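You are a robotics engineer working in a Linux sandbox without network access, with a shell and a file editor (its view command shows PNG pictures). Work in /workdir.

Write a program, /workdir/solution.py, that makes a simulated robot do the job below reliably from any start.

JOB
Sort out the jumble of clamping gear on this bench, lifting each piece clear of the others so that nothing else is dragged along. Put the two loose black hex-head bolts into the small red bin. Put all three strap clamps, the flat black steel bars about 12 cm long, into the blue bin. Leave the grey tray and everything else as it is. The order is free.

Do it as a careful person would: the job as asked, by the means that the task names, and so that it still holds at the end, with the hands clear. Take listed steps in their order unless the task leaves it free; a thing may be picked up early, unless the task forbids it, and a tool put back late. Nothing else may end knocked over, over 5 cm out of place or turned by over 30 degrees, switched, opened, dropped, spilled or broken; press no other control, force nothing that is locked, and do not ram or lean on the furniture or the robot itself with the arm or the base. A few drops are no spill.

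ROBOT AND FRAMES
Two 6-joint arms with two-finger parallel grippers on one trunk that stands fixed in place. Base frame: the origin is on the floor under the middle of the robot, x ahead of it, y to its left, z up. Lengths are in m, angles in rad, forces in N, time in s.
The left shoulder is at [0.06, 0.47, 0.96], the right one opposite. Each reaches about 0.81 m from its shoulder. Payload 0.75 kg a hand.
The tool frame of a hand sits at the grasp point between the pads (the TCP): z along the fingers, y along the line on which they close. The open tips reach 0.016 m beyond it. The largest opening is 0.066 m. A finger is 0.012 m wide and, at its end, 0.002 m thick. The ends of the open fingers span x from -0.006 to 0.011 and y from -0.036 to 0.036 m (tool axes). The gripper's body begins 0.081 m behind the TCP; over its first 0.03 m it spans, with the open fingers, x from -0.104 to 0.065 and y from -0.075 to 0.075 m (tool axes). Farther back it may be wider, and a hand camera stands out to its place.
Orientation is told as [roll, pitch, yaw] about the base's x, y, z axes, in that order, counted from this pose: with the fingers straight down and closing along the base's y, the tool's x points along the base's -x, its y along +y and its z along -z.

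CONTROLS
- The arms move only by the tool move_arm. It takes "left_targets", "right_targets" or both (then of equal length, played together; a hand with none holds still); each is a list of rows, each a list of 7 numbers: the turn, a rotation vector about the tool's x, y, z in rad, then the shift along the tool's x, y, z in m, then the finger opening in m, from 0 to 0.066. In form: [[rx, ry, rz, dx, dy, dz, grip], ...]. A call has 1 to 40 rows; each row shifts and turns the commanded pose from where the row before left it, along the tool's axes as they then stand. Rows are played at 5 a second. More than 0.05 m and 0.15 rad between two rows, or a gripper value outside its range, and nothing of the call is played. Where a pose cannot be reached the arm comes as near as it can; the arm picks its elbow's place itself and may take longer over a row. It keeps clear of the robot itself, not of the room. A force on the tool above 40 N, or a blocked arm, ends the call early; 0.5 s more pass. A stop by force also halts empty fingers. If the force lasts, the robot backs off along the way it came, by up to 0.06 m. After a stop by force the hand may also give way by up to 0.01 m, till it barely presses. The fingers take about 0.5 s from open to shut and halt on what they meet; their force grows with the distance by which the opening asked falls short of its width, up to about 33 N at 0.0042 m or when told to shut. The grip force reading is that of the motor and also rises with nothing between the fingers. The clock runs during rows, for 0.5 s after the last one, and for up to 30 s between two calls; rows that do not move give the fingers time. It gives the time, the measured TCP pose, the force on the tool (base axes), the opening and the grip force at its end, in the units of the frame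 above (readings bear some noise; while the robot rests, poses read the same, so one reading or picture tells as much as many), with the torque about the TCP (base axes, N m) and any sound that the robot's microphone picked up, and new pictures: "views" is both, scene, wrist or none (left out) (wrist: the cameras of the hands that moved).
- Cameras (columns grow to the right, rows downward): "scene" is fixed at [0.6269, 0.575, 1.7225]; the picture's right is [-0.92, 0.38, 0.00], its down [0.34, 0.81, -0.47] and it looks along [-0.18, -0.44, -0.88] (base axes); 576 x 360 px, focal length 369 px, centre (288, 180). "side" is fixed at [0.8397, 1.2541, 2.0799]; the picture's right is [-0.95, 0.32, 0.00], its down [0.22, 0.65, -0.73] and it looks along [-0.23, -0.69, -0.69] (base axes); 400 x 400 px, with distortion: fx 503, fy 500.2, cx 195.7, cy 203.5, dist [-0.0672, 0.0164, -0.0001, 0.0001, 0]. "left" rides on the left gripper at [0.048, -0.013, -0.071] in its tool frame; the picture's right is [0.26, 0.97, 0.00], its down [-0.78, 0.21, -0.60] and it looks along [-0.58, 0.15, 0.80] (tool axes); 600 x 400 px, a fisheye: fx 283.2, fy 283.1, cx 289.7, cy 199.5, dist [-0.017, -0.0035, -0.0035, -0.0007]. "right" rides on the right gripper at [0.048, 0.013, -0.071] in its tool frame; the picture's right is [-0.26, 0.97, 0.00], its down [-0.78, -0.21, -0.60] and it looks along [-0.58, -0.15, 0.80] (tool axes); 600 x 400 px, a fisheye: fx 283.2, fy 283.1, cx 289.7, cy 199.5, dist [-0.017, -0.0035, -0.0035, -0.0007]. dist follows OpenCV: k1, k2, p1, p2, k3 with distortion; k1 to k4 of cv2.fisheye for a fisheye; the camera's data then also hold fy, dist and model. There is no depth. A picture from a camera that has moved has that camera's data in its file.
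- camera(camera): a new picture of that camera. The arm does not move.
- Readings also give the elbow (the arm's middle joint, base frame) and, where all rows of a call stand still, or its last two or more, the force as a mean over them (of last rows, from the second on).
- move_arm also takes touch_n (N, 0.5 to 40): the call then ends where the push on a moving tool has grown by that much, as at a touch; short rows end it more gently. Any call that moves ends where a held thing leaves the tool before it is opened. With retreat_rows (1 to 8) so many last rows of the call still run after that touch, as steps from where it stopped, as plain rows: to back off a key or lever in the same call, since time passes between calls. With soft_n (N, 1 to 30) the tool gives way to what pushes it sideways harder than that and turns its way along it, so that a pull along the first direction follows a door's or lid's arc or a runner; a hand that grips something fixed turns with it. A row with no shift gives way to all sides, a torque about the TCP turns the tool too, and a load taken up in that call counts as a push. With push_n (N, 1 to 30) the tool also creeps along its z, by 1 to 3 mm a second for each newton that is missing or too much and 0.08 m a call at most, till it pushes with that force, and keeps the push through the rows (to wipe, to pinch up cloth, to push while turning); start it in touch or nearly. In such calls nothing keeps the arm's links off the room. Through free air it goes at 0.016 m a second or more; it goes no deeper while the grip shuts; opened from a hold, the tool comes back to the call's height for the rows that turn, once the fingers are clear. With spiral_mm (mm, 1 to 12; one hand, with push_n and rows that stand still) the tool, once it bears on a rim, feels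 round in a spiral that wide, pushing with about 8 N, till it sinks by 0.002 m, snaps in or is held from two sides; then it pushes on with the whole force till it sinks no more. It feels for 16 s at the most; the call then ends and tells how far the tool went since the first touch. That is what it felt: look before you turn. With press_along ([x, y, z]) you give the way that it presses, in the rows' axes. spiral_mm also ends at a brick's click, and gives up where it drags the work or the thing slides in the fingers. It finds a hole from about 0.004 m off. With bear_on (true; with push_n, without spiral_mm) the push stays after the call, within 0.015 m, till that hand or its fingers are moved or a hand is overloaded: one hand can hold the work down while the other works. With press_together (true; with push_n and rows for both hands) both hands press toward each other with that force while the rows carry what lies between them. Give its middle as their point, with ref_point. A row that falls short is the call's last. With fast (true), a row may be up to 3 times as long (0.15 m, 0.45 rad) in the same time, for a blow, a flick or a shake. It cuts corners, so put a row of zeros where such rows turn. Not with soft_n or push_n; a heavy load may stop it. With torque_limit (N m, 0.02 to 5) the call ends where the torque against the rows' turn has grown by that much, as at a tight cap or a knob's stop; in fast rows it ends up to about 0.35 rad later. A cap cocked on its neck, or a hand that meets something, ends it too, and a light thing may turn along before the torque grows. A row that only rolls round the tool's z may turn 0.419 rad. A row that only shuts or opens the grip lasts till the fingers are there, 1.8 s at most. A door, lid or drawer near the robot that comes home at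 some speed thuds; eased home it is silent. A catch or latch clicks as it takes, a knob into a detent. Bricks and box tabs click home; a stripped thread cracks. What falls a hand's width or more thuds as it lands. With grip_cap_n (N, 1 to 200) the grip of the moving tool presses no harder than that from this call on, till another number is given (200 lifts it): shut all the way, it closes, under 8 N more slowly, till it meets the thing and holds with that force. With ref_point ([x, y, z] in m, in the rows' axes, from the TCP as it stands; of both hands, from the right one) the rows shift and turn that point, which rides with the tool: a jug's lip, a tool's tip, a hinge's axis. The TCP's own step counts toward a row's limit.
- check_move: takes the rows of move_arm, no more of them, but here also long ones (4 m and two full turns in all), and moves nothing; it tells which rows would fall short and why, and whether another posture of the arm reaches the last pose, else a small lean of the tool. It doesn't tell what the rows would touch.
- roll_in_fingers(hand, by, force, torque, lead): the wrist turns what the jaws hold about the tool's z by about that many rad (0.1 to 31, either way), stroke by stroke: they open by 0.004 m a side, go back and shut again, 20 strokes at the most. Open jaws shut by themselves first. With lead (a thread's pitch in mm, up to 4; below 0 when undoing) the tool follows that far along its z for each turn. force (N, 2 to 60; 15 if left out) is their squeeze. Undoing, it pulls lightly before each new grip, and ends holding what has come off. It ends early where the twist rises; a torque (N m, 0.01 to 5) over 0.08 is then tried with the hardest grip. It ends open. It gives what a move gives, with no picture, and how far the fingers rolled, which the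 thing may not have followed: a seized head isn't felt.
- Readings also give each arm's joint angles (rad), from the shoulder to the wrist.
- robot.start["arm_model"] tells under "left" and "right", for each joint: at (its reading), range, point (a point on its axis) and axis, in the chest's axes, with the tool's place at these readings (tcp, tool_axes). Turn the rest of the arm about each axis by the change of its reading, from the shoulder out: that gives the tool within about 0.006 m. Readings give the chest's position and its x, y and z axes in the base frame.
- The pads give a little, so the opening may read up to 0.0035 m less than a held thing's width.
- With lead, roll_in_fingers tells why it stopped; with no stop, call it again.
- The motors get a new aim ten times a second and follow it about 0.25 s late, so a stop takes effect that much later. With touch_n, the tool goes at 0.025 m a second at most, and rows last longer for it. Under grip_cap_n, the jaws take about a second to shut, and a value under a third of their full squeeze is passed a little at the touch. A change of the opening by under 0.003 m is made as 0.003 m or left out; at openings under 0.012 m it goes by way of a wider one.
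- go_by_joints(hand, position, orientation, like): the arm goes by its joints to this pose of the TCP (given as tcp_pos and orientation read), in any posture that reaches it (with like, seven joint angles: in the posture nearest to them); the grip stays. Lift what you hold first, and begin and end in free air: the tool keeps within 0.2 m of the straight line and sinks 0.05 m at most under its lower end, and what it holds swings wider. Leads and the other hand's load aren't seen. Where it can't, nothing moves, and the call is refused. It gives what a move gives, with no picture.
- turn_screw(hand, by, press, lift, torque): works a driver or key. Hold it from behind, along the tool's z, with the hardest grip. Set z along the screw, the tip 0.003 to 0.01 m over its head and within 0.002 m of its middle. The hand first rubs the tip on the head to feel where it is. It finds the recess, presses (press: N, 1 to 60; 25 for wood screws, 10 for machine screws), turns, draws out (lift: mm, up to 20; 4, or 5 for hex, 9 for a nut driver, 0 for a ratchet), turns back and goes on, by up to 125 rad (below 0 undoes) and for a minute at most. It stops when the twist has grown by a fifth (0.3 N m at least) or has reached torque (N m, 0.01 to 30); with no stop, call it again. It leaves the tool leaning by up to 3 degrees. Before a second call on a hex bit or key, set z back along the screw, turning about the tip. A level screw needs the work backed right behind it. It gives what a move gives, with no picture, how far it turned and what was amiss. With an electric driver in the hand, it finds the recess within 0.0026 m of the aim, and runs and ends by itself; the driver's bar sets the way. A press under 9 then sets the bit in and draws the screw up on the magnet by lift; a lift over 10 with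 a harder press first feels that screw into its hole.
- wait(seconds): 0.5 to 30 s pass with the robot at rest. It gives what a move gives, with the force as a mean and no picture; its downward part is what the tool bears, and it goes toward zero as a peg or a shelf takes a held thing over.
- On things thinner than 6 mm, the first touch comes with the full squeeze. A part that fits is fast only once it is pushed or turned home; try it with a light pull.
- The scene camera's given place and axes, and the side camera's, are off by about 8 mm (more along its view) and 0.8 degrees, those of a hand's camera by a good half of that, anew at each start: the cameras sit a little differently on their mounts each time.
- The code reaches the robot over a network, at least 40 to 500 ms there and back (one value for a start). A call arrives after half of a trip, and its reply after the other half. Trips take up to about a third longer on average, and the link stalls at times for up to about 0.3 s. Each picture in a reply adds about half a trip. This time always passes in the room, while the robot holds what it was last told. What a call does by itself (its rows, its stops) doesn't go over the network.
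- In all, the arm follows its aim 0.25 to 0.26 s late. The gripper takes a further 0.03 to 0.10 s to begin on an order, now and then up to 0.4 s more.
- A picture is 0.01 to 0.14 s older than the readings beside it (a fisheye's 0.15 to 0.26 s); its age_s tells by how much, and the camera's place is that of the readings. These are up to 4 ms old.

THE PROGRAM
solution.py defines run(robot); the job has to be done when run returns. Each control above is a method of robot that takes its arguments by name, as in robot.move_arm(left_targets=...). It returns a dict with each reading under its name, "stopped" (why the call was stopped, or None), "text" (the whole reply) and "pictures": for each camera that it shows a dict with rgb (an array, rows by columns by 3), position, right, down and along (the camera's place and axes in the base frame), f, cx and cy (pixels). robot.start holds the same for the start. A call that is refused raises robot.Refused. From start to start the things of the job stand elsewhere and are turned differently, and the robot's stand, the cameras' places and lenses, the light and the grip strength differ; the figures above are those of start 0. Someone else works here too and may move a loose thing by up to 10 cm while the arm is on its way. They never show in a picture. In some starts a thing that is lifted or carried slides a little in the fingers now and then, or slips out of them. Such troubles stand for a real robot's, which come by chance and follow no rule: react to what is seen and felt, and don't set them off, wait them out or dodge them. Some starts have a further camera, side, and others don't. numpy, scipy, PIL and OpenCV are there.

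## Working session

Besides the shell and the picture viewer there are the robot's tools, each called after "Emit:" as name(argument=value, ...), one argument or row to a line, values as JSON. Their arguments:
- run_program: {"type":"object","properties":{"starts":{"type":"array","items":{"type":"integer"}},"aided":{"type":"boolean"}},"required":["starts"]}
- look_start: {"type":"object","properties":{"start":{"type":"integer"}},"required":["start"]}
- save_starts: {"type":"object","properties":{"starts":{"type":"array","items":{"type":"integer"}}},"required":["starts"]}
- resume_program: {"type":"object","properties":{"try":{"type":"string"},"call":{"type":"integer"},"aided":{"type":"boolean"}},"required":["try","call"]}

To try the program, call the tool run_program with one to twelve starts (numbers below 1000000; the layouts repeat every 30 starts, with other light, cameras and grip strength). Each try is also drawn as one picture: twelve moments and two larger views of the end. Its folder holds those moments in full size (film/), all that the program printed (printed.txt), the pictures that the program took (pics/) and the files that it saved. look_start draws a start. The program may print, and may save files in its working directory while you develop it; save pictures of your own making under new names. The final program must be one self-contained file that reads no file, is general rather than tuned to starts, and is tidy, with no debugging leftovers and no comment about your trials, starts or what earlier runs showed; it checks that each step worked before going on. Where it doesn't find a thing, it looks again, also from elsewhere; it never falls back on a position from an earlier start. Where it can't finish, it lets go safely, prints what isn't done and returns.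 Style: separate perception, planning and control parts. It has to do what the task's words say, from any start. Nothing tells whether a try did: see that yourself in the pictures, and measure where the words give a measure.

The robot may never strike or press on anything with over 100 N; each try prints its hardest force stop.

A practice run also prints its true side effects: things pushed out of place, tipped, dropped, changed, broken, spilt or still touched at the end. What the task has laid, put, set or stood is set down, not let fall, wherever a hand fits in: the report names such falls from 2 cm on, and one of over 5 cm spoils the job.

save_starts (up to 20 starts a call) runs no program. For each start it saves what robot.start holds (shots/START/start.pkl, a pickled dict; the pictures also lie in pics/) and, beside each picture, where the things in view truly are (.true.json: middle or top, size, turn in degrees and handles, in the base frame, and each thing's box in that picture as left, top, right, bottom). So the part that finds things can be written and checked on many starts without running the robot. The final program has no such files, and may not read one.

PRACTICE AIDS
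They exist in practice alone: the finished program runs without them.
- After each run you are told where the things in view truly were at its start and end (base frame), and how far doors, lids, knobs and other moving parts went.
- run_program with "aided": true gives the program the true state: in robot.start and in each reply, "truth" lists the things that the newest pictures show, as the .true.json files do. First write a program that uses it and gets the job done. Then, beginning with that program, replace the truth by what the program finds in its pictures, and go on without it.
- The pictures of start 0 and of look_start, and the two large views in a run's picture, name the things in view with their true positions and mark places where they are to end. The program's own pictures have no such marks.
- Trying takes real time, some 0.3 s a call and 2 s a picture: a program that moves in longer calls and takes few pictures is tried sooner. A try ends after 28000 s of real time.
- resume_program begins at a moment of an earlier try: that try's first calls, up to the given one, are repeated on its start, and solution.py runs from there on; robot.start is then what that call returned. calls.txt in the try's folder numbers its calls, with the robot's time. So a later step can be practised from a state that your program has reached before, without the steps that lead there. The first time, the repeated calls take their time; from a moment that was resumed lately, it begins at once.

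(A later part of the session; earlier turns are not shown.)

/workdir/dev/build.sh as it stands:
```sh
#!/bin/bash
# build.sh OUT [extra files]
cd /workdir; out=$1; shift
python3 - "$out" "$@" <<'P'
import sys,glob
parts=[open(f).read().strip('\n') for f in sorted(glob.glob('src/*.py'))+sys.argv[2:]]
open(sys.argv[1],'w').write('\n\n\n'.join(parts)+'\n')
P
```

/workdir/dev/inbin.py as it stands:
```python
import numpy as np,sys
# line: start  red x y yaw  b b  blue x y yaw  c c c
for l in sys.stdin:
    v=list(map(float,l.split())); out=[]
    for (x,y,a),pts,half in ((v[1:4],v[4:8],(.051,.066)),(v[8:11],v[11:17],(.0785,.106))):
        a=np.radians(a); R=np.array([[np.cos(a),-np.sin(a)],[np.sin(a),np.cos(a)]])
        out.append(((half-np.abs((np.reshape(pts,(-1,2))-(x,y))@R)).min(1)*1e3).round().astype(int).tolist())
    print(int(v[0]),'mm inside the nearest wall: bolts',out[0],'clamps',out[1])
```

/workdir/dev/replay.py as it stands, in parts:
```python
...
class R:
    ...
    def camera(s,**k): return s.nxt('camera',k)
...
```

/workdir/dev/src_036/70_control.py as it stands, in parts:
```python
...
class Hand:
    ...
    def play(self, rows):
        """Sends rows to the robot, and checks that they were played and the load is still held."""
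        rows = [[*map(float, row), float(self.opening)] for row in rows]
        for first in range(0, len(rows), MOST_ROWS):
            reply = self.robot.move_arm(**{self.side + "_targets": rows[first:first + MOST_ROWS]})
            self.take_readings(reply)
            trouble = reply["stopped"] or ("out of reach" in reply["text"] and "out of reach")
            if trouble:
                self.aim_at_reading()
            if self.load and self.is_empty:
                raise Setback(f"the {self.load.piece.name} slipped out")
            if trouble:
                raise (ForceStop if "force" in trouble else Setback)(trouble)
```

Emit:
run_program(
  starts=[223,224,225,226,227,228],
)

```text
start 223: the program ran to its end; ended at 350 s after 132 calls; force stops 0; side effects: none; picture: runs/036_start223/film.png
truly, at the start (base frame, m): long hex bolt middle [0.375, -0.085, 0.791], turned -120.0 degrees; reject bin middle [0.441, -0.372, 0.806], turned -88.0 degrees; long hex bolt middle [0.438, -0.08, 0.791], turned -70.0 degrees; strap clamp middle [0.424, 0.097, 0.799], turned 180.0 degrees; parts bin middle [0.602, 0.278, 0.812], turned -53.0 degrees; strap clamp middle [0.375, 0.024, 0.799], turned -90.0 degrees; strap clamp middle [0.438, 0.024, 0.799], turned -90.0 degrees; first bench front tapping arm elbow middle [0.509, -0.105, 1.24], turned to -0.0 degrees (shut -64.0, open 236.0); report tray middle [0.405, -0.01, 0.793], turned -90.0 degrees; empty tap holder middle [0.395, 0.39, 0.813], turned 180.0 degrees; first bench front tapping arm gas spring rod middle [0.454, -0.016, 1.283], turned to -0.0 degrees (shut -80.0, open 80.0); first bench front tapping arm housing middle [0.657, 0.145, 1.095], turned to 0.0 degrees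 (shut -110.0, open 110.0); first bench front tapping arm lower bar middle [0.293, 0.0, 1.335], turned to -0.0 degrees (shut 9.0, open -56.0); shop rag middle [0.617, -0.209, 0.789], its own corners [[0.656, -0.14, 0.787], [0.57, -0.192, 0.777], [0.645, -0.28, 0.777], [0.561, -0.197, 0.777]], 40% lying open; first bench front tapping arm gas spring middle [0.363, 0.029, 1.385], slid to -0.0 (shut -0.12, open 0.12); shop rag middle [0.617, -0.001, 0.787], its own corners [[0.665, 0.032, 0.777], [0.585, -0.011, 0.777], [0.52, -0.04, 0.777], [0.692, -0.05, 0.777]], 49% lying open
truly, at the end (base frame, m): long hex bolt middle [0.417, -0.373, 0.792], turned -97.0 degrees; reject bin middle [0.441, -0.372, 0.806], turned -88.0 degrees; long hex bolt middle [0.461, -0.367, 0.792], turned -106.0 degrees; strap clamp middle [0.597, 0.263, 0.799], turned -61.0 degrees; parts bin middle [0.602, 0.278, 0.812], turned -53.0 degrees; strap clamp middle [0.561, 0.24, 0.799], turned -60.0 degrees; strap clamp middle [0.628, 0.287, 0.799], turned -50.0 degrees; empty tap holder middle [0.395, 0.39, 0.813], turned 180.0 degrees; setting block middle [0.625, -0.34, 0.802], turned -132.0 degrees; first bench rear tapping arm housing middle [0.62, -0.57, 1.095], turned to 0.0 degrees (shut -110.0, open 110.0); shop rag middle [0.617, -0.209, 0.789], its own corners [[0.656, -0.14, 0.787], [0.57, -0.192, 0.777], [0.645, -0.28, 0.777], [0.561, -0.197, 0.777]], 40% lying open; first bench rear tapping arm power switch middle [0.718, -0.449, 1.19], turned to 0.0 degrees (shut 0.0, open 90.0); first bench front tapping arm housing middle [0.657, 0.145, 1.095], turned to 0.0 degrees (shut -110.0, open 110.0); adjustable wrench middle [0.737, -0.177, 0.784], turned -140.0 degrees; first bench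 right drawer middle [0.45, -0.216, 0.602], slid to 0.0 (shut 0.0, open 0.38); first bench front tapping arm power switch middle [0.733, 0.28, 1.19], turned to 0.0 degrees (shut 0.0, open 90.0)
truly, parts that move: first bench front tapping arm elbow turns from -64 (shut) to 236 (open) degrees: -0 at the start, -0 to -0 on the way, -0 at the end; first bench front tapping arm gas spring rod turns from -80 (shut) to 80 (open) degrees: -0 at the start, -0 to -0 on the way, -0 at the end; first bench front tapping arm housing turns from -110 (shut) to 110 (open) degrees: 0 at the start, 0 to 0 on the way, 0 at the end; first bench front tapping arm lower bar turns from 9 (shut) to -56 (open) degrees: -0 at the start, -0 to -0 on the way, -0 at the end; first bench front tapping arm gas spring slides from -120 (shut) to 120 (open) mm: -0 at the start, -0 to -0 on the way, -0 at the end; first bench rear tapping arm housing turns from -110 (shut) to 110 (open) degrees: 0 at the start, 0 to 0 on the way, 0 at the end; first bench rear tapping arm power switch turns from 0 (shut) to 90 (open) degrees: 0 at the start, 0 to 0 on the way, 0 at the end; first bench right drawer slides from 0 (shut) to 380 (open) mm: 0 at the start, 0 to 0 on the way, 0 at the end

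start 224: the program ran to its end; ended at 307 s after 131 calls; force stops 0; side effects: none; picture: runs/036_start224/film.png
truly, at the start (base frame, m): long hex bolt middle [0.375, -0.035, 0.791], turned -120.0 degrees; reject bin middle [0.356, -0.281, 0.806], turned -71.0 degrees; long hex bolt middle [0.438, -0.03, 0.791], turned -70.0 degrees; strap clamp middle [0.424, 0.147, 0.799], turned 180.0 degrees; parts bin middle [0.566, 0.305, 0.812], turned 98.0 degrees; strap clamp middle [0.375, 0.074, 0.799], turned -90.0 degrees; strap clamp middle [0.438, 0.074, 0.799], turned -90.0 degrees; first bench front tapping arm elbow middle [0.509, -0.055, 1.24], turned to -0.0 degrees (shut -64.0, open 236.0); first bench front tapping arm lower bar middle [0.293, 0.05, 1.335], turned to -0.0 degrees (shut 9.0, open -56.0); report tray middle [0.405, 0.04, 0.793], turned -90.0 degrees; first bench front tapping arm gas spring rod middle [0.454, 0.034, 1.283], turned to -0.0 degrees (shut -80.0, open 80.0); first bench front tapping arm gas spring middle [0.363, 0.079, 1.385], slid to -0.0 (shut -0.12, open 0.12); first bench front tapping arm housing middle [0.657, 0.195, 1.095], turned to 0.0 degrees (shut -110.0, open 110.0); empty tap holder middle [-0.01, 0.199, 1.273], turned 180.0 degrees; first bench front tapping arm upper bar middle [0.297, 0.049, 1.431], turned to -0.0 degrees (shut -61.0, open 14.0); shop rag middle [0.617, -0.159, 0.789], its own corners [[0.656, -0.09, 0.787], [0.57, -0.143, 0.777], [0.645, -0.231, 0.777], [0.561, -0.148, 0.777]], 40% lying open
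truly, at the end (base frame, m): long hex bolt middle [0.38, -0.274, 0.792], turned -72.0 degrees; reject bin middle [0.356, -0.281, 0.806], turned -71.0 degrees; long hex bolt middle [0.333, -0.291, 0.791], turned -51.0 degrees; strap clamp middle [0.593, 0.306, 0.799], turned -101.0 degrees; parts bin middle [0.566, 0.305, 0.812], turned 98.0 degrees; strap clamp middle [0.507, 0.296, 0.799], turned -102.0 degrees; strap clamp middle [0.547, 0.306, 0.799], turned -101.0 degrees; empty tap holder middle [0.395, 0.44, 0.813], turned 180.0 degrees; setting block middle [0.625, -0.29, 0.802], turned -132.0 degrees; first bench rear tapping arm housing middle [0.62, -0.52, 1.095], turned to 0.0 degrees (shut -110.0, open 110.0); shop rag middle [0.617, -0.159, 0.789], its own corners [[0.656, -0.09, 0.787], [0.57, -0.143, 0.777], [0.645, -0.231, 0.777], [0.561, -0.148, 0.777]], 40% lying open; first bench front tapping arm housing middle [0.657, 0.195, 1.095], turned to 0.0 degrees (shut -110.0, open 110.0); first bench left drawer middle [0.45, 0.266, 0.602], slid to 0.0 (shut 0.0, open 0.38); first bench rear tapping arm power switch middle [0.717, -0.4, 1.19], turned to 0.0 degrees (shut 0.0, open 90.0); first bench front tapping arm power switch middle [0.734, 0.33, 1.19], turned to 0.0 degrees (shut 0.0, open 90.0); first bench right drawer middle [0.45, -0.166, 0.602], slid to 0.0 (shut 0.0, open 0.38)
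truly, parts that move: first bench front tapping arm elbow turns from -64 (shut) to 236 (open) degrees: -0 at the start, -0 to -0 on the way, -0 at the end; first bench front tapping arm lower bar turns from 9 (shut) to -56 (open) degrees: -0 at the start, -0 to -0 on the way, -0 at the end; first bench front tapping arm gas spring rod turns from -80 (shut) to 80 (open) degrees: -0 at the start, -0 to -0 on the way, -0 at the end; first bench front tapping arm gas spring slides from -120 (shut) to 120 (open) mm: -0 at the start, -0 to -0 on the way, -0 at the end; first bench front tapping arm housing turns from -110 (shut) to 110 (open) degrees: 0 at the start, 0 to 0 on the way, 0 at the end; first bench front tapping arm upper bar turns from -61 (shut) to 14 (open) degrees: -0 at the start, -0 to -0 on the way, -0 at the end; first bench rear tapping arm housing turns from -110 (shut) to 110 (open) degrees: 0 at the start, 0 to 0 on the way, 0 at the end; first bench left drawer slides from 0 (shut) to 380 (open) mm: 0 at the start, 0 to 0 on the way, 0 at the end

start 225: the program ran to its end; ended at 432 s after 146 calls; force stops 0; side effects: none; picture: runs/036_start225/film.png
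truly, at the start (base frame, m): long hex bolt middle [0.375, -0.035, 0.791], turned -120.0 degrees; reject bin middle [0.349, -0.314, 0.806], turned -32.0 degrees; long hex bolt middle [0.438, -0.03, 0.791], turned -70.0 degrees; strap clamp middle [0.424, 0.147, 0.799], turned 180.0 degrees; parts bin middle [0.633, 0.245, 0.812], turned 118.0 degrees; strap clamp middle [0.375, 0.074, 0.799], turned -90.0 degrees; strap clamp middle [0.438, 0.074, 0.799], turned -90.0 degrees; first bench front tapping arm elbow middle [0.509, -0.055, 1.24], turned to -0.0 degrees (shut -64.0, open 236.0); report tray middle [0.405, 0.04, 0.793], turned -90.0 degrees; first bench front tapping arm gas spring rod middle [0.454, 0.034, 1.283], turned to -0.0 degrees (shut -80.0, open 80.0); first bench front tapping arm lower bar middle [0.293, 0.05, 1.335], turned to -0.0 degrees (shut 9.0, open -56.0); first bench front tapping arm housing middle [0.657, 0.195, 1.095], turned to 0.0 degrees (shut -110.0, open 110.0); first bench front tapping arm gas spring middle [0.363, 0.079, 1.385], slid to -0.0 (shut -0.12, open 0.12); shop rag middle [0.617, -0.159, 0.789], its own corners [[0.656, -0.09, 0.787], [0.57, -0.142, 0.777], [0.645, -0.23, 0.777], [0.561, -0.147, 0.777]], 40% lying open; empty tap holder middle [0.395, 0.44, 0.813], turned 180.0 degrees; shop rag middle [0.617, 0.049, 0.787], its own corners [[0.665, 0.082, 0.777], [0.585, 0.039, 0.777], [0.52, 0.01, 0.777], [0.692, 0.0, 0.777]], 49% lying open
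truly, at the end (base frame, m): long hex bolt middle [0.341, -0.328, 0.79], turned 175.0 degrees; reject bin middle [0.352, -0.314, 0.806], turned -31.0 degrees; long hex bolt middle [0.363, -0.297, 0.791], turned -20.0 degrees; strap clamp middle [0.656, 0.255, 0.799], turned 126.0 degrees; parts bin middle [0.633, 0.245, 0.812], turned 118.0 degrees; strap clamp middle [0.62, 0.23, 0.799], turned -53.0 degrees; strap clamp middle [0.58, 0.214, 0.799], turned -62.0 degrees; empty tap holder middle [0.395, 0.44, 0.813], turned 180.0 degrees; setting block middle [0.625, -0.29, 0.802], turned -132.0 degrees; first bench rear tapping arm housing middle [0.62, -0.52, 1.095], turned to 0.0 degrees (shut -110.0, open 110.0); shop rag middle [0.617, -0.159, 0.789], its own corners [[0.656, -0.09, 0.787], [0.57, -0.142, 0.777], [0.645, -0.23, 0.777], [0.561, -0.147, 0.777]], 40% lying open; first bench front tapping arm housing middle [0.657, 0.195, 1.095], turned to 0.0 degrees (shut -110.0, open 110.0); first bench rear tapping arm power switch middle [0.718, -0.399, 1.19], turned to 0.0 degrees (shut 0.0, open 90.0); first bench front tapping arm power switch middle [0.733, 0.33, 1.19], turned to 0.0 degrees (shut 0.0, open 90.0); adjustable wrench middle [0.737, -0.127, 0.784], turned -140.0 degrees; report tray middle [0.405, 0.034, 0.793], turned -90.0 degrees
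truly, parts that move: first bench front tapping arm elbow turns from -64 (shut) to 236 (open) degrees: -0 at the start, -0 to -0 on the way, -0 at the end; first bench front tapping arm gas spring rod turns from -80 (shut) to 80 (open) degrees: -0 at the start, -0 to -0 on the way, -0 at the end; first bench front tapping arm lower bar turns from 9 (shut) to -56 (open) degrees: -0 at the start, -0 to -0 on the way, -0 at the end; first bench front tapping arm housing turns from -110 (shut) to 110 (open) degrees: 0 at the start, 0 to 0 on the way, 0 at the end; first bench front tapping arm gas spring slides from -120 (shut) to 120 (open) mm: -0 at the start, -0 to -0 on the way, -0 at the end; first bench rear tapping arm housing turns from -110 (shut) to 110 (open) degrees: 0 at the start, 0 to 0 on the way, 0 at the end; first bench rear tapping arm power switch turns from 0 (shut) to 90 (open) degrees: 0 at the start, 0 to 0 on the way, 0 at the end; first bench right drawer slides from 0 (shut) to 380 (open) mm: 0 at the start, 0 to 0 on the way, 0 at the end
Setback: the bolt slipped out

start 226: the program ran to its end; ended at 347 s after 138 calls; force stops 0; side effects: none; picture: runs/036_start226/film.png
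truly, at the start (base frame, m): long hex bolt middle [0.425, -0.085, 0.791], turned -120.0 degrees; reject bin middle [0.428, -0.376, 0.806], turned 116.0 degrees; long hex bolt middle [0.488, -0.08, 0.791], turned -70.0 degrees; strap clamp middle [0.474, 0.097, 0.799], turned 180.0 degrees; parts bin middle [0.648, 0.325, 0.812], turned 80.0 degrees; strap clamp middle [0.425, 0.024, 0.799], turned -90.0 degrees; strap clamp middle [0.488, 0.024, 0.799], turned -90.0 degrees; report tray middle [0.455, -0.01, 0.793], turned -90.0 degrees; first bench front tapping arm lower bar middle [0.343, 0.0, 1.335], turned to -0.0 degrees (shut 9.0, open -56.0); first bench front tapping arm elbow middle [0.559, -0.105, 1.24], turned to -0.0 degrees (shut -64.0, open 236.0); first bench front tapping arm gas spring rod middle [0.504, -0.016, 1.283], turned to -0.0 degrees (shut -80.0, open 80.0); empty tap holder middle [0.04, 0.149, 1.273], turned -180.0 degrees; first bench front tapping arm gas spring middle [0.413, 0.029, 1.385], slid to -0.0 (shut -0.12, open 0.12); first bench front tapping arm chuck middle [0.04, 0.149, 1.31], turned to -0.0 degrees (shut 0.0, open 360.0); first bench front tapping arm upper bar middle [0.347, -0.001, 1.431], turned to -0.0 degrees (shut -61.0, open 14.0); empty tap holder middle [0.445, 0.39, 0.813], turned 180.0 degrees
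truly, at the end (base frame, m): long hex bolt middle [0.453, -0.363, 0.792], turned -73.0 degrees; reject bin middle [0.428, -0.376, 0.806], turned 116.0 degrees; long hex bolt middle [0.413, -0.382, 0.79], turned -68.0 degrees; strap clamp middle [0.688, 0.355, 0.799], turned 179.0 degrees; parts bin middle [0.649, 0.325, 0.812], turned 80.0 degrees; strap clamp middle [0.688, 0.31, 0.799], turned -19.0 degrees; strap clamp middle [0.592, 0.337, 0.799], turned -110.0 degrees; empty tap holder middle [0.445, 0.39, 0.813], turned 180.0 degrees; setting block middle [0.675, -0.34, 0.802], turned -132.0 degrees; first bench rear tapping arm housing middle [0.67, -0.57, 1.095], turned to 0.0 degrees (shut -110.0, open 110.0); shop rag middle [0.667, -0.209, 0.789], its own corners [[0.706, -0.14, 0.787], [0.62, -0.192, 0.777], [0.695, -0.28, 0.777], [0.611, -0.197, 0.777]], 40% lying open; first bench right drawer middle [0.5, -0.216, 0.602], slid to 0.0 (shut 0.0, open 0.38); first bench front tapping arm housing middle [0.707, 0.145, 1.095], turned to 0.0 degrees (shut -110.0, open 110.0); first bench left drawer middle [0.5, 0.216, 0.602], slid to 0.0 (shut 0.0, open 0.38); adjustable wrench middle [0.787, -0.177, 0.784], turned -140.0 degrees; first bench front tapping arm power switch middle [0.783, 0.28, 1.19], turned to 0.0 degrees (shut 0.0, open 90.0)
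truly, parts that move: first bench front tapping arm lower bar turns from 9 (shut) to -56 (open) degrees: -0 at the start, -0 to -0 on the way, -0 at the end; first bench front tapping arm elbow turns from -64 (shut) to 236 (open) degrees: -0 at the start, -0 to -0 on the way, -0 at the end; first bench front tapping arm gas spring rod turns from -80 (shut) to 80 (open) degrees: -0 at the start, -0 to -0 on the way, -0 at the end; first bench front tapping arm gas spring slides from -120 (shut) to 120 (open) mm: -0 at the start, -0 to -0 on the way, -0 at the end; first bench front tapping arm chuck turns from 0 (shut) to 360 (open) degrees: -0 at the start, -0 to -0 on the way, -0 at the end; first bench front tapping arm upper bar turns from -61 (shut) to 14 (open) degrees: -0 at the start, -0 to -0 on the way, -0 at the end; first bench rear tapping arm housing turns from -110 (shut) to 110 (open) degrees: 0 at the start, 0 to 0 on the way, 0 at the end; first bench right drawer slides from 0 (shut) to 380 (open) mm: 0 at the start, 0 to 0 on the way, 0 at the end

start 227: the program ran to its end; ended at 408 s after 143 calls; force stops 0; side effects: none; picture: runs/036_start227/film.png
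truly, at the start (base frame, m): long hex bolt middle [0.375, -0.085, 0.791], turned -120.0 degrees; reject bin middle [0.423, -0.387, 0.806], turned -99.0 degrees; long hex bolt middle [0.438, -0.08, 0.791], turned -70.0 degrees; strap clamp middle [0.424, 0.097, 0.799], turned 180.0 degrees; parts bin middle [0.69, 0.198, 0.812], turned 47.0 degrees; strap clamp middle [0.375, 0.024, 0.799], turned -90.0 degrees; strap clamp middle [0.438, 0.024, 0.799], turned -90.0 degrees; first bench front tapping arm elbow middle [0.509, -0.105, 1.24], turned to -0.0 degrees (shut -64.0, open 236.0); first bench front tapping arm lower bar middle [0.293, 0.0, 1.335], turned to -0.0 degrees (shut 9.0, open -56.0); first bench front tapping arm gas spring rod middle [0.454, -0.016, 1.283], turned to -0.0 degrees (shut -80.0, open 80.0); first bench front tapping arm gas spring middle [0.363, 0.029, 1.385], slid to -0.0 (shut -0.12, open 0.12); empty tap holder middle [-0.01, 0.149, 1.273], turned 180.0 degrees; first bench front tapping arm upper bar middle [0.297, -0.001, 1.431], turned to -0.0 degrees (shut -61.0, open 14.0); report tray middle [0.405, -0.01, 0.793], turned -90.0 degrees; first bench front tapping arm chuck middle [-0.01, 0.149, 1.31], turned to -0.0 degrees (shut 0.0, open 360.0); first bench front tapping arm housing middle [0.657, 0.145, 1.095], turned to 0.0 degrees (shut -110.0, open 110.0)
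truly, at the end (base frame, m): long hex bolt middle [0.397, -0.381, 0.792], turned -107.0 degrees; reject bin middle [0.422, -0.387, 0.806], turned -99.0 degrees; long hex bolt middle [0.444, -0.383, 0.792], turned -116.0 degrees; strap clamp middle [0.679, 0.215, 0.799], turned 144.0 degrees; parts bin middle [0.69, 0.198, 0.812], turned 47.0 degrees; strap clamp middle [0.698, 0.245, 0.799], turned -38.0 degrees; strap clamp middle [0.652, 0.196, 0.799], turned -32.0 degrees; empty tap holder middle [0.395, 0.39, 0.813], turned 180.0 degrees; setting block middle [0.625, -0.34, 0.802], turned -132.0 degrees; first bench rear tapping arm housing middle [0.62, -0.57, 1.095], turned to 0.0 degrees (shut -110.0, open 110.0); shop rag middle [0.617, -0.209, 0.789], its own corners [[0.656, -0.14, 0.787], [0.57, -0.193, 0.777], [0.645, -0.281, 0.777], [0.561, -0.198, 0.777]], 40% lying open; first bench rear tapping arm power switch middle [0.717, -0.45, 1.19], turned to 0.0 degrees (shut 0.0, open 90.0); first bench front tapping arm housing middle [0.657, 0.145, 1.095], turned to -0.0 degrees (shut -110.0, open 110.0); adjustable wrench middle [0.737, -0.177, 0.784], turned -140.0 degrees; first bench right drawer middle [0.45, -0.216, 0.602], slid to 0.0 (shut 0.0, open 0.38); first bench front tapping arm power switch middle [0.733, 0.28, 1.19], turned to 0.0 degrees (shut 0.0, open 90.0)
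truly, parts that move: first bench front tapping arm elbow turns from -64 (shut) to 236 (open) degrees: -0 at the start, -0 to -0 on the way, -0 at the end; first bench front tapping arm lower bar turns from 9 (shut) to -56 (open) degrees: -0 at the start, -0 to -0 on the way, -0 at the end; first bench front tapping arm gas spring rod turns from -80 (shut) to 80 (open) degrees: -0 at the start, -0 to -0 on the way, -0 at the end; first bench front tapping arm gas spring slides from -120 (shut) to 120 (open) mm: -0 at the start, -0 to -0 on the way, -0 at the end; first bench front tapping arm upper bar turns from -61 (shut) to 14 (open) degrees: -0 at the start, -0 to -0 on the way, -0 at the end; first bench front tapping arm chuck turns from 0 (shut) to 360 (open) degrees: -0 at the start, -0 to -0 on the way, -0 at the end; first bench front tapping arm housing turns from -110 (shut) to 110 (open) degrees: 0 at the start, 0 to 0 on the way, -0 at the end; first bench rear tapping arm housing turns from -110 (shut) to 110 (open) degrees: 0 at the start, 0 to 0 on the way, 0 at the end

start 228: the program ran to its end; ended at 326 s after 142 calls; force stops 3, the hardest at 40 N; side effects: none; picture: runs/036_start228/film.png
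truly, at the start (base frame, m): long hex bolt middle [0.475, -0.135, 0.791], turned -120.0 degrees; reject bin middle [0.506, -0.372, 0.806], turned 137.0 degrees; long hex bolt middle [0.538, -0.13, 0.791], turned -70.0 degrees; strap clamp middle [0.524, 0.047, 0.799], turned 180.0 degrees; parts bin middle [0.704, 0.229, 0.812], turned 138.0 degrees; strap clamp middle [0.475, -0.026, 0.799], turned -90.0 degrees; strap clamp middle [0.538, -0.026, 0.799], turned -90.0 degrees; empty tap holder middle [0.09, 0.099, 1.273], turned -180.0 degrees; first bench front tapping arm lower bar middle [0.393, -0.05, 1.335], turned to -0.0 degrees (shut 9.0, open -56.0); first bench front tapping arm chuck middle [0.09, 0.099, 1.31], turned to -0.0 degrees (shut 0.0, open 360.0); first bench front tapping arm gas spring rod middle [0.554, -0.066, 1.283], turned to -0.0 degrees (shut -80.0, open 80.0); first bench front tapping arm elbow middle [0.609, -0.155, 1.24], turned to -0.0 degrees (shut -64.0, open 236.0); first bench front tapping arm gas spring middle [0.463, -0.021, 1.385], slid to -0.0 (shut -0.12, open 0.12); first bench front tapping arm upper bar middle [0.397, -0.051, 1.431], turned to -0.0 degrees (shut -61.0, open 14.0); report tray middle [0.505, -0.06, 0.793], turned -90.0 degrees; empty tap holder middle [0.495, 0.34, 0.813], turned 180.0 degrees
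truly, at the end (base frame, m): long hex bolt middle [0.492, -0.384, 0.792], turned -44.0 degrees; reject bin middle [0.506, -0.372, 0.806], turned 137.0 degrees; long hex bolt middle [0.519, -0.357, 0.792], turned -61.0 degrees; strap clamp middle [0.746, 0.224, 0.836], turned 136.0 degrees; parts bin middle [0.705, 0.229, 0.812], turned 138.0 degrees; strap clamp middle [0.671, 0.182, 0.799], turned -52.0 degrees; strap clamp middle [0.698, 0.212, 0.799], turned -41.0 degrees; empty tap holder middle [0.495, 0.34, 0.813], turned 180.0 degrees; setting block middle [0.725, -0.39, 0.802], turned -132.0 degrees; shop rag middle [0.717, -0.259, 0.789], its own corners [[0.756, -0.19, 0.787], [0.67, -0.242, 0.777], [0.745, -0.33, 0.777], [0.661, -0.247, 0.777]], 40% lying open; first bench rear tapping arm housing middle [0.72, -0.62, 1.095], turned to 0.0 degrees (shut -110.0, open 110.0); first bench right drawer middle [0.55, -0.266, 0.602], slid to 0.0 (shut 0.0, open 0.38); report tray middle [0.505, -0.06, 0.793], turned -90.0 degrees; first bench front tapping arm elbow middle [0.609, -0.155, 1.24], turned to -0.0 degrees (shut -64.0, open 236.0); adjustable wrench middle [0.837, -0.227, 0.784], turned -140.0 degrees; first bench left drawer middle [0.55, 0.166, 0.602], slid to 0.0 (shut 0.0, open 0.38)
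truly, parts that move: first bench front tapping arm lower bar turns from 9 (shut) to -56 (open) degrees: -0 at the start, -0 to -0 on the way, -0 at the end; first bench front tapping arm chuck turns from 0 (shut) to 360 (open) degrees: -0 at the start, -0 to -0 on the way, -0 at the end; first bench front tapping arm gas spring rod turns from -80 (shut) to 80 (open) degrees: -0 at the start, -0 to -0 on the way, -0 at the end; first bench front tapping arm elbow turns from -64 (shut) to 236 (open) degrees: -0 at the start, -0 to -0 on the way, -0 at the end; first bench front tapping arm gas spring slides from -120 (shut) to 120 (open) mm: -0 at the start, -0 to -0 on the way, -0 at the end; first bench front tapping arm upper bar turns from -61 (shut) to 14 (open) degrees: -0 at the start, -0 to -0 on the way, -0 at the end; first bench rear tapping arm housing turns from -110 (shut) to 110 (open) degrees: 0 at the start, 0 to 0 on the way, 0 at the end; first bench right drawer slides from 0 (shut) to 380 (open) mm: 0 at the start, 0 to 0 on the way, 0 at the end
Setback: the strap clamp is not where it was seen before
```

View /workdir/runs/036_start228/film.png

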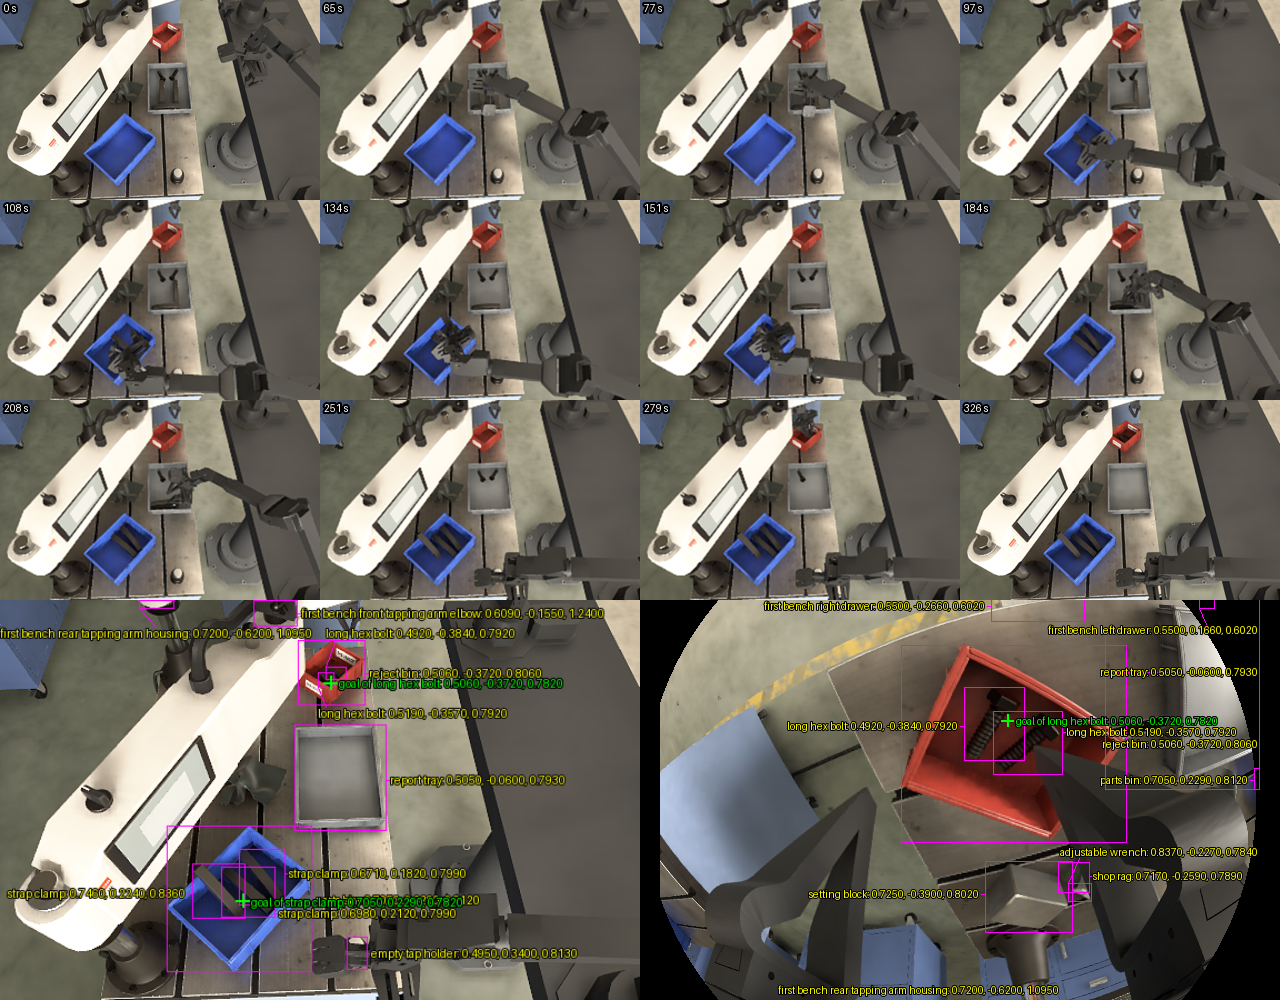

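```bash
cd /workdir; ls runs/036_start228/pics/*.png | xargs -n1 basename | tr '\n' ' '; ls runs/036_start228/film; cat runs/036_start228/calls.txt | tr '\n' ';' | sed 's/move_arm/m/g;s/camera/C/g'; python3 dev/inbin.py <<'EOF'
223 0.441 -0.372 -88 0.417 -0.373 0.461 -0.367 0.602 0.278 -53 0.597 0.263 0.561 0.24 0.628 0.287
224 0.356 -0.281 -71 0.38 -0.274 0.333 -0.291 0.566 0.305 98 0.593 0.306 0.507 0.296 0.547 0.306
225 0.352 -0.314 -31 0.341 -0.328 0.363 -0.297 0.633 0.245 118 0.656 0.255 0.62 0.23 0.58 0.214
226 0.428 -0.376 116 0.453 -0.363 0.413 -0.382 0.649 0.325 80 0.688 0.355 0.688 0.31 0.592 0.337
227 0.422 -0.387 -99 0.397 -0.381 0.444 -0.383 0.69 0.198 47 0.679 0.215 0.698 0.245 0.652 0.196
228 0.506 -0.372 137 0.492 -0.384 0.519 -0.357 0.705 0.229 138 0.746 0.224 0.671 0.182 0.698 0.212
EOF
```

```text
000_left.png 000_right.png 000_scene.png 000_side.png 004_left.png 007_left.png 010_left.png 013_left.png 018_left.png 020_left.png 023_left.png 043_left.png 046_left.png 048_left.png 053_left.png 055_left.png 058_left.png 072_left.png 076_left.png 079_left.png 093_left.png 095_left.png 098_left.png 102_left.png 105_left.png 107_left.png 109_left.png 119_left.png 123_right.png 125_right.png 130_right.png 132_right.png 134_right.png 145_right.png 148_right.png 150_right.png 154_right.png 156_right.png 158_right.png 168_right.png 00_0s.png
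01_65s.png
02_77s.png
03_97s.png
04_108s.png
05_134s.png
06_151s.png
07_184s.png
08_208s.png
09_251s.png
10_279s.png
11_326s.png
1 22.9 s m;2 25.9 s m;3 25.9 s C;4 29.6 s m;5 29.7 s C;6 64.9 s m;7 64.9 s C;8 70.9 s m;9 71.0 s C;10 73.3 s m;11 74.6 s m;12 77.0 s m;13 77.0 s C;14 80.9 s m;15 81.0 s C;16 85.0 s m;17 85.1 s C;18 89.2 s m;19 90.5 s m;20 91.5 s m;21 92.9 s m;22 94.2 s m;23 95.4 s m;24 96.5 s m;25 97.6 s m;26 99.0 s m;27 99.9 s m;28 101.1 s m;29 102.0 s m;30 103.8 s m;31 106.8 s m;32 108.2 s m;33 108.2 s C;34 117.3 s m;35 117.4 s C;36 119.3 s m;37 119.3 s C;38 121.6 s m;39 123.0 s m;40 125.8 s m;41 125.9 s C;42 129.9 s m;43 130.0 s C;44 133.7 s m;45 133.7 s C;46 138.0 s m;47 139.9 s m;48 141.0 s m;49 142.2 s m;50 143.4 s m;51 144.5 s m;52 145.7 s m;53 146.7 s m;54 148.4 s m;55 151.4 s m;56 152.8 s m;57 152.8 s C;58 165.0 s m;59 171.8 s m;60 171.8 s C;61 174.3 s m;62 174.4 s C;63 176.3 s m;64 177.6 s m;65 178.8 s m;66 180.2 s m;67 181.1 s m;68 182.1 s m;69 183.1 s m;70 184.0 s m;71 185.9 s m;72 187.4 s m;73 197.4 s m;74 197.5 s C;75 204.0 s m;76 204.1 s C;77 207.9 s m;78 208.0 s C;79 211.8 s m;80 213.1 s m;81 215.5 s m;82 215.6 s C;83 219.4 s m;84 219.4 s C;85 224.3 s m;86 224.3 s C;87 227.6 s m;88 227.6 s C;89 231.3 s m;90 233.1 s m;91 234.2 s m;92 235.6 s m;93 236.5 s m;94 238.3 s m;95 240.9 s m;96 242.2 s m;97 242.3 s C;98 250.9 s m;99 256.1 s m;100 256.1 s C;101 258.6 s m;102 258.7 s C;103 260.9 s m;104 262.3 s m;105 264.7 s m;106 264.7 s C;107 271.3 s m;108 271.4 s C;109 274.6 s m;110 274.6 s C;111 277.8 s m;112 279.1 s m;113 280.1 s m;114 281.1 s m;115 282.2 s m;116 283.2 s m;117 284.6 s m;118 286.7 s m;119 288.1 s m;120 288.1 s C;121 295.8 s m;122 295.8 s C;123 297.7 s m;124 297.8 s C;125 300.2 s m;126 301.6 s m;127 304.0 s m;128 304.0 s C;129 306.8 s m;130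 306.8 s C;131 310.0 s m;132 310.1 s C;133 313.1 s m;134 314.4 s m;135 315.4 s m;136 316.4 s m;137 317.3 s m;138 318.7 s m;139 320.9 s m;140 322.2 s m;141 322.3 s C;142 325.9 s m;223 mm inside the nearest wall: bolts [42, 46] clamps [70, 50, 70]
224 mm inside the nearest wall: bolts [41, 41] clamps [76, 46, 75]
225 mm inside the nearest wall: bolts [48, 46] clamps [77, 71, 45]
226 mm inside the nearest wall: bolts [38, 50] clamps [42, 65, 48]
227 mm inside the nearest wall: bolts [40, 44] clamps [74, 39, 51]
228 mm inside the nearest wall: bolts [48, 46] clamps [45, 48, 72]
```

```bash
cd /workdir && python3 -c "
import cv2,numpy as np
ims=[cv2.imread('runs/036_start228/pics/%s_left.png'%n) for n in ('098','102','105','107','109','119')]
cv2.imwrite('v/a228.png',np.vstack([np.hstack(ims[:3]),np.hstack(ims[3:])]))
"
```

```text
(no output)
```

View /workdir/v/a228.png

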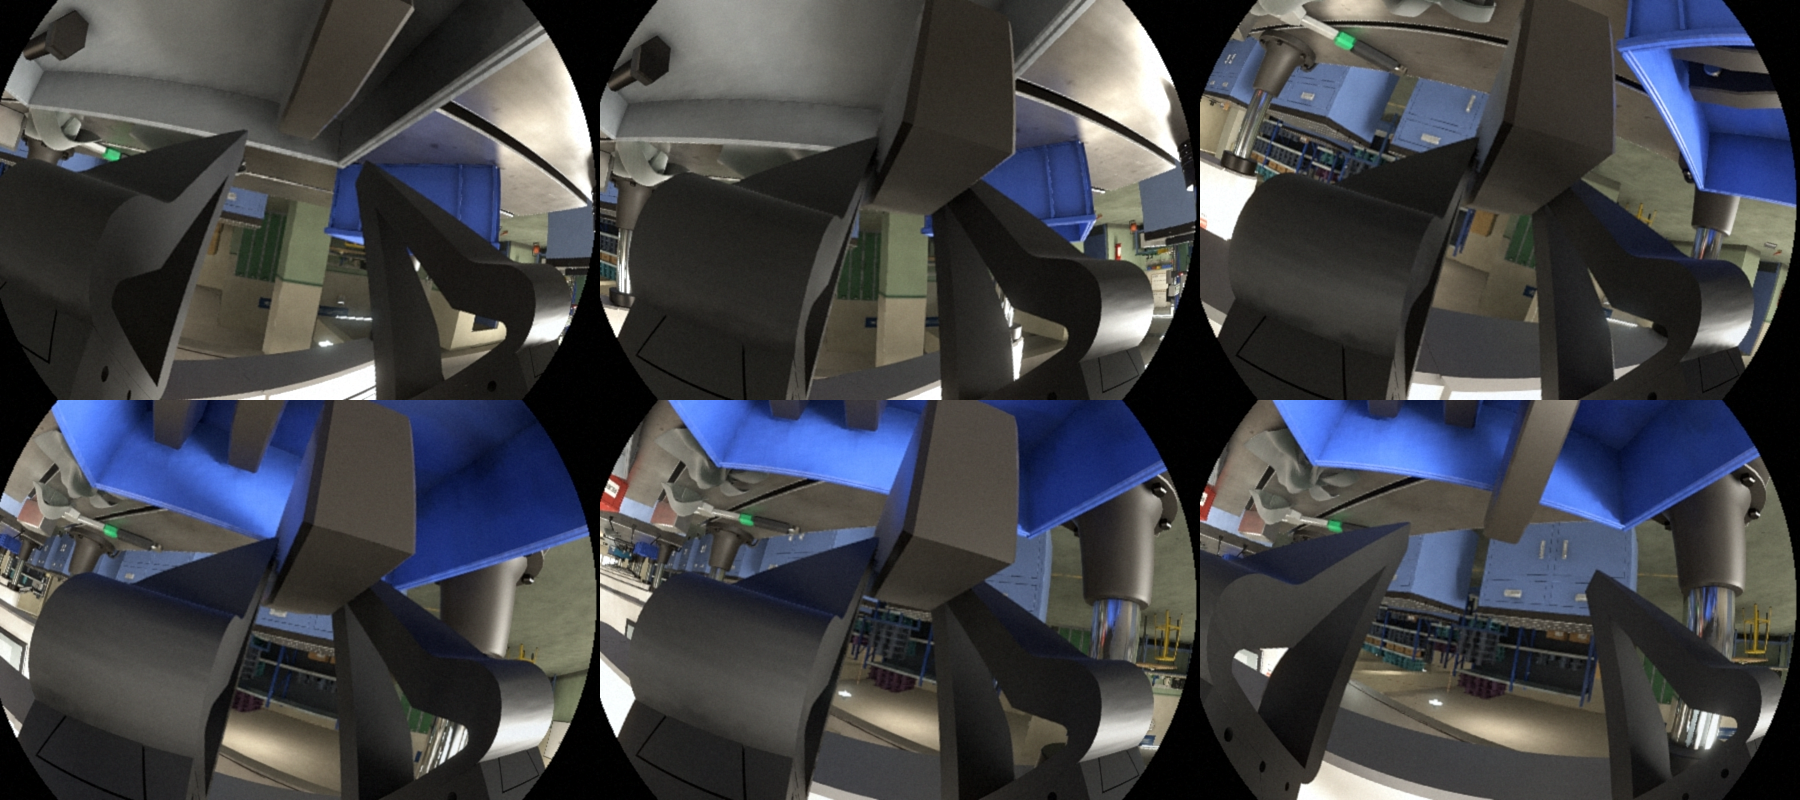

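```bash
cd /workdir && dev/build.sh solution.py dev/logw.py
```

```text
(no output)
```

Emit:
run_program(
  starts=[228],
  aided=true,
)

```text
start 228: the program ran to its end; ended at 306 s after 136 calls; force stops 0; side effects: none; picture: runs/037_start228/film.png
truly, at the start (base frame, m): long hex bolt middle [0.475, -0.135, 0.791], turned -120.0 degrees; reject bin middle [0.506, -0.372, 0.806], turned 137.0 degrees; long hex bolt middle [0.538, -0.13, 0.791], turned -70.0 degrees; strap clamp middle [0.524, 0.047, 0.799], turned 180.0 degrees; parts bin middle [0.704, 0.229, 0.812], turned 138.0 degrees; strap clamp middle [0.475, -0.026, 0.799], turned -90.0 degrees; strap clamp middle [0.538, -0.026, 0.799], turned -90.0 degrees; empty tap holder middle [0.09, 0.099, 1.273], turned -180.0 degrees; first bench front tapping arm lower bar middle [0.393, -0.05, 1.335], turned to -0.0 degrees (shut 9.0, open -56.0); first bench front tapping arm chuck middle [0.09, 0.099, 1.31], turned to -0.0 degrees (shut 0.0, open 360.0); first bench front tapping arm gas spring rod middle [0.554, -0.066, 1.283], turned to -0.0 degrees (shut -80.0, open 80.0); first bench front tapping arm elbow middle [0.609, -0.155, 1.24], turned to -0.0 degrees (shut -64.0, open 236.0); first bench front tapping arm gas spring middle [0.463, -0.021, 1.385], slid to -0.0 (shut -0.12, open 0.12); first bench front tapping arm upper bar middle [0.397, -0.051, 1.431], turned to -0.0 degrees (shut -61.0, open 14.0); report tray middle [0.505, -0.06, 0.793], turned -90.0 degrees; empty tap holder middle [0.495, 0.34, 0.813], turned 180.0 degrees
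truly, at the end (base frame, m): long hex bolt middle [0.525, -0.351, 0.792], turned -43.0 degrees; reject bin middle [0.506, -0.372, 0.806], turned 137.0 degrees; long hex bolt middle [0.499, -0.383, 0.79], turned -50.0 degrees; strap clamp middle [0.724, 0.245, 0.799], turned 140.0 degrees; parts bin middle [0.704, 0.229, 0.812], turned 138.0 degrees; strap clamp middle [0.67, 0.181, 0.799], turned -52.0 degrees; strap clamp middle [0.696, 0.211, 0.799], turned -42.0 degrees; empty tap holder middle [0.495, 0.34, 0.813], turned 180.0 degrees; setting block middle [0.725, -0.39, 0.802], turned -132.0 degrees; shop rag middle [0.717, -0.259, 0.789], its own corners [[0.756, -0.19, 0.787], [0.67, -0.242, 0.777], [0.745, -0.33, 0.777], [0.661, -0.247, 0.777]], 40% lying open; first bench rear tapping arm housing middle [0.72, -0.62, 1.095], turned to 0.0 degrees (shut -110.0, open 110.0); first bench right drawer middle [0.55, -0.266, 0.602], slid to 0.0 (shut 0.0, open 0.38); report tray middle [0.505, -0.06, 0.793], turned -90.0 degrees; first bench front tapping arm elbow middle [0.609, -0.155, 1.24], turned to -0.0 degrees (shut -64.0, open 236.0); first bench left drawer middle [0.55, 0.166, 0.602], slid to 0.0 (shut 0.0, open 0.38); adjustable wrench middle [0.837, -0.227, 0.784], turned -140.0 degrees
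truly, parts that move: first bench front tapping arm lower bar turns from 9 (shut) to -56 (open) degrees: -0 at the start, -0 to -0 on the way, -0 at the end; first bench front tapping arm chuck turns from 0 (shut) to 360 (open) degrees: -0 at the start, -0 to -0 on the way, -0 at the end; first bench front tapping arm gas spring rod turns from -80 (shut) to 80 (open) degrees: -0 at the start, -0 to -0 on the way, -0 at the end; first bench front tapping arm elbow turns from -64 (shut) to 236 (open) degrees: -0 at the start, -0 to -0 on the way, -0 at the end; first bench front tapping arm gas spring slides from -120 (shut) to 120 (open) mm: -0 at the start, -0 to -0 on the way, -0 at the end; first bench front tapping arm upper bar turns from -61 (shut) to 14 (open) degrees: -0 at the start, -0 to -0 on the way, -0 at the end; first bench rear tapping arm housing turns from -110 (shut) to 110 (open) degrees: 0 at the start, 0 to 0 on the way, 0 at the end; first bench right drawer slides from 0 (shut) to 380 (open) mm: 0 at the start, 0 to 0 on the way, 0 at the end
```

```bash
cd /workdir && cat > solution.py <<'EOF'
import numpy as np
def run(robot):
    s=robot.start
    for k in ('t','left_tcp_pos','left_orientation','left_joint angles','left_contact_force','left_gripper_width','stopped'): print(k,s.get(k))
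    for cam in ('left','scene'):
        r=robot.camera(camera=cam)
        for t in r['truth']:
            if 'strap' in t['name'] or 'parts' in t['name']: print({k:v for k,v in t.items() if k!='box'})
EOF
grep -n -A40 'DELIVER blue' runs/037_start228/out.txt | tail -42 | cut -c1-200
```

```text
--
100:DELIVER blue bin
101-  look 18 c74 [512  33 864] [ -5   5   1  -2 -29  -3] b4:0.89 1.4s
102-      carry 5.3 to [714 255 804] -41
103-    l c75 t201 q [-466 1222  508] e [ 1 11 -2 -6 -1 14] mm [ 1  0 -7] F 21 w 0.0198
104-  look 19 c76 [682  59 943] [ -5   5  -1  17 -30  -9]  1.7s
105-      carry 4.8 to [715 254 807] -41 z[0.17 0.07 0.98]
106-    l c77 t205 q [ -91 1227  558] e [ 2  4  8 -7  0 16] mm [-1  1 -5] F 25 w 0.0198
107-  look 20 c78 [712 255 921] [-7  5 -4 25 11 -3] blue:0.86 1.5s
108-      carry 3.8 to [716 254 808] -42 z[0.19 0.08 0.98]
109-    l c79 t209 q [-186 1229  542] e [  3   3  -8 -14   1  17] mm [2 0 3] F 19 w 0.0198
110-    l c80 t211 q [-254 1225  576] e [-1 -4 -9  1  2 -7] mm [ 2 -1  6] F 14 w 0.0198
111-    l c81 t212 q [-255 1229  600] e [-2  1 -5 -7  1  1] mm [ 0 -3  1] F 9 w 0.0198
112-    l c82 t213 q [-255 1232  602] e [-3 -2 -5  0 -6 -6] mm [ 2 -2  4] F 11 w 0.0199
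113-    l c83 t214 q [-255 1239  606] e [-2 -2 -3 -3 -5 -8] mm [ 1 -2  3] F 5 w 0.0198
114-    l c84 t215 q [-255 1245  603] e [ -2  -2  -7  -4  -3 -10] mm [ 2 -2  5] F 11 w 0.0198
115-    l c85 t216 q [-254 1244  606] e [-1 -9 -4 -8 -2 -8] mm [ 2 -2  9] F 5 w 0.0198
116-    l c86 t217 q [-253 1247  602] e [ 1  3 -3 -4 -3  2] mm [1 0 0] F 12 w 0.0198
117-PLACE s0 [723 250 796] -41
118-    l c88 t222 q [ -89 1235  553] e [ 0  9  3 -9  3 10] mm [-1 -1 -6] F 24 w 0.0308
119-  look 21 c90 [714 252 926] [-7  5 -5 27 15 -4] blue:0.87 1.5s
120-    l c91 t232 q [-148  411 1507] e [ 2 -9  7 -2 -4  0] mm [-1  0  1] F 19 w 0.0658
121-TAKE b3 [ 475 -120  790] -120 cost 1.8 [27 14  0] lean [ 0.29 -0.2 ]
122-    r c92 t237 q [ 584  762 1201] e [-2  5 -6  4  5  1] mm [ 1  0 -1] F 7 w 0.066
123-  look 22 c93 [ 468 -126  880] [ -1   5   1  13  50 -38] tray:0.88 b3:0.81 b4:0.77 1.5s
124-    r c94 t240 q [ 570  840 1222] e [ 3 -1 -1 -3  5  2] mm [-1  1  1] F 6 w 0.027
125-  look 23 c95 [ 476 -132  835] [ -1   6   0  15  49 -39] tray:0.85 b3:0.82 b4:0.79 1.1s
126-    r c96 t242 q [ 582  892 1269] e [ 1 -7  6 -1 -1  5] mm [-1  0  2] F 9 w 0.0268
127-LOSE b3
128-    r c98 t246 q [ 586  802 1246] e [ 4 -2  3 -4 -1  0] mm [-2  1  0] F 10 w 0.015
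129-DELIVER red bin
130-  look 24 c99 [ 468 -128  847] [ -1   5   0  14  49 -39] tray:0.89 b4:0.80 1.4s
131-      carry 3.5 to [ 514 -340  791] -42
132-    r c100 t249 q [ 403  787 1031] e [-1  1 -2  1  0  3] mm [1 0 0] F 10 w 0.015
133-  look 25 c101 [ 520 -217  909] [ -1   7   0  17  49 -39] tray:0.86 1.4s
134-      carry 2.2 to [ 514 -340  791] -42
135-    r c102 t252 q [ 161  805 1099] e [-5  8  2  0 -2 -6] mm [ 0 -3 -4] F 6 w 0.015
136-  look 26 c103 [ 523 -346  882] [  0  10   2  21  46 -42] red :0.89 1.6s
137-      carry 0.6 to [ 514 -340  791] -42
138-    r c104 t255 q [ 159  875 1173] e [-2 -3 11  7 -8  2] mm [-2  0 -1] F 5 w 0.015
139-    r c105 t257 q [ 165  914 1183] e [ 4 -2  8 -1 -4 -5] mm [-2  1 -1] F 4 w 0.015
140-    r c106 t258 q [ 163  919 1181] e [ 2 -4  4  5 -5  1] mm [0 2 1] F 16 w 0.015
```

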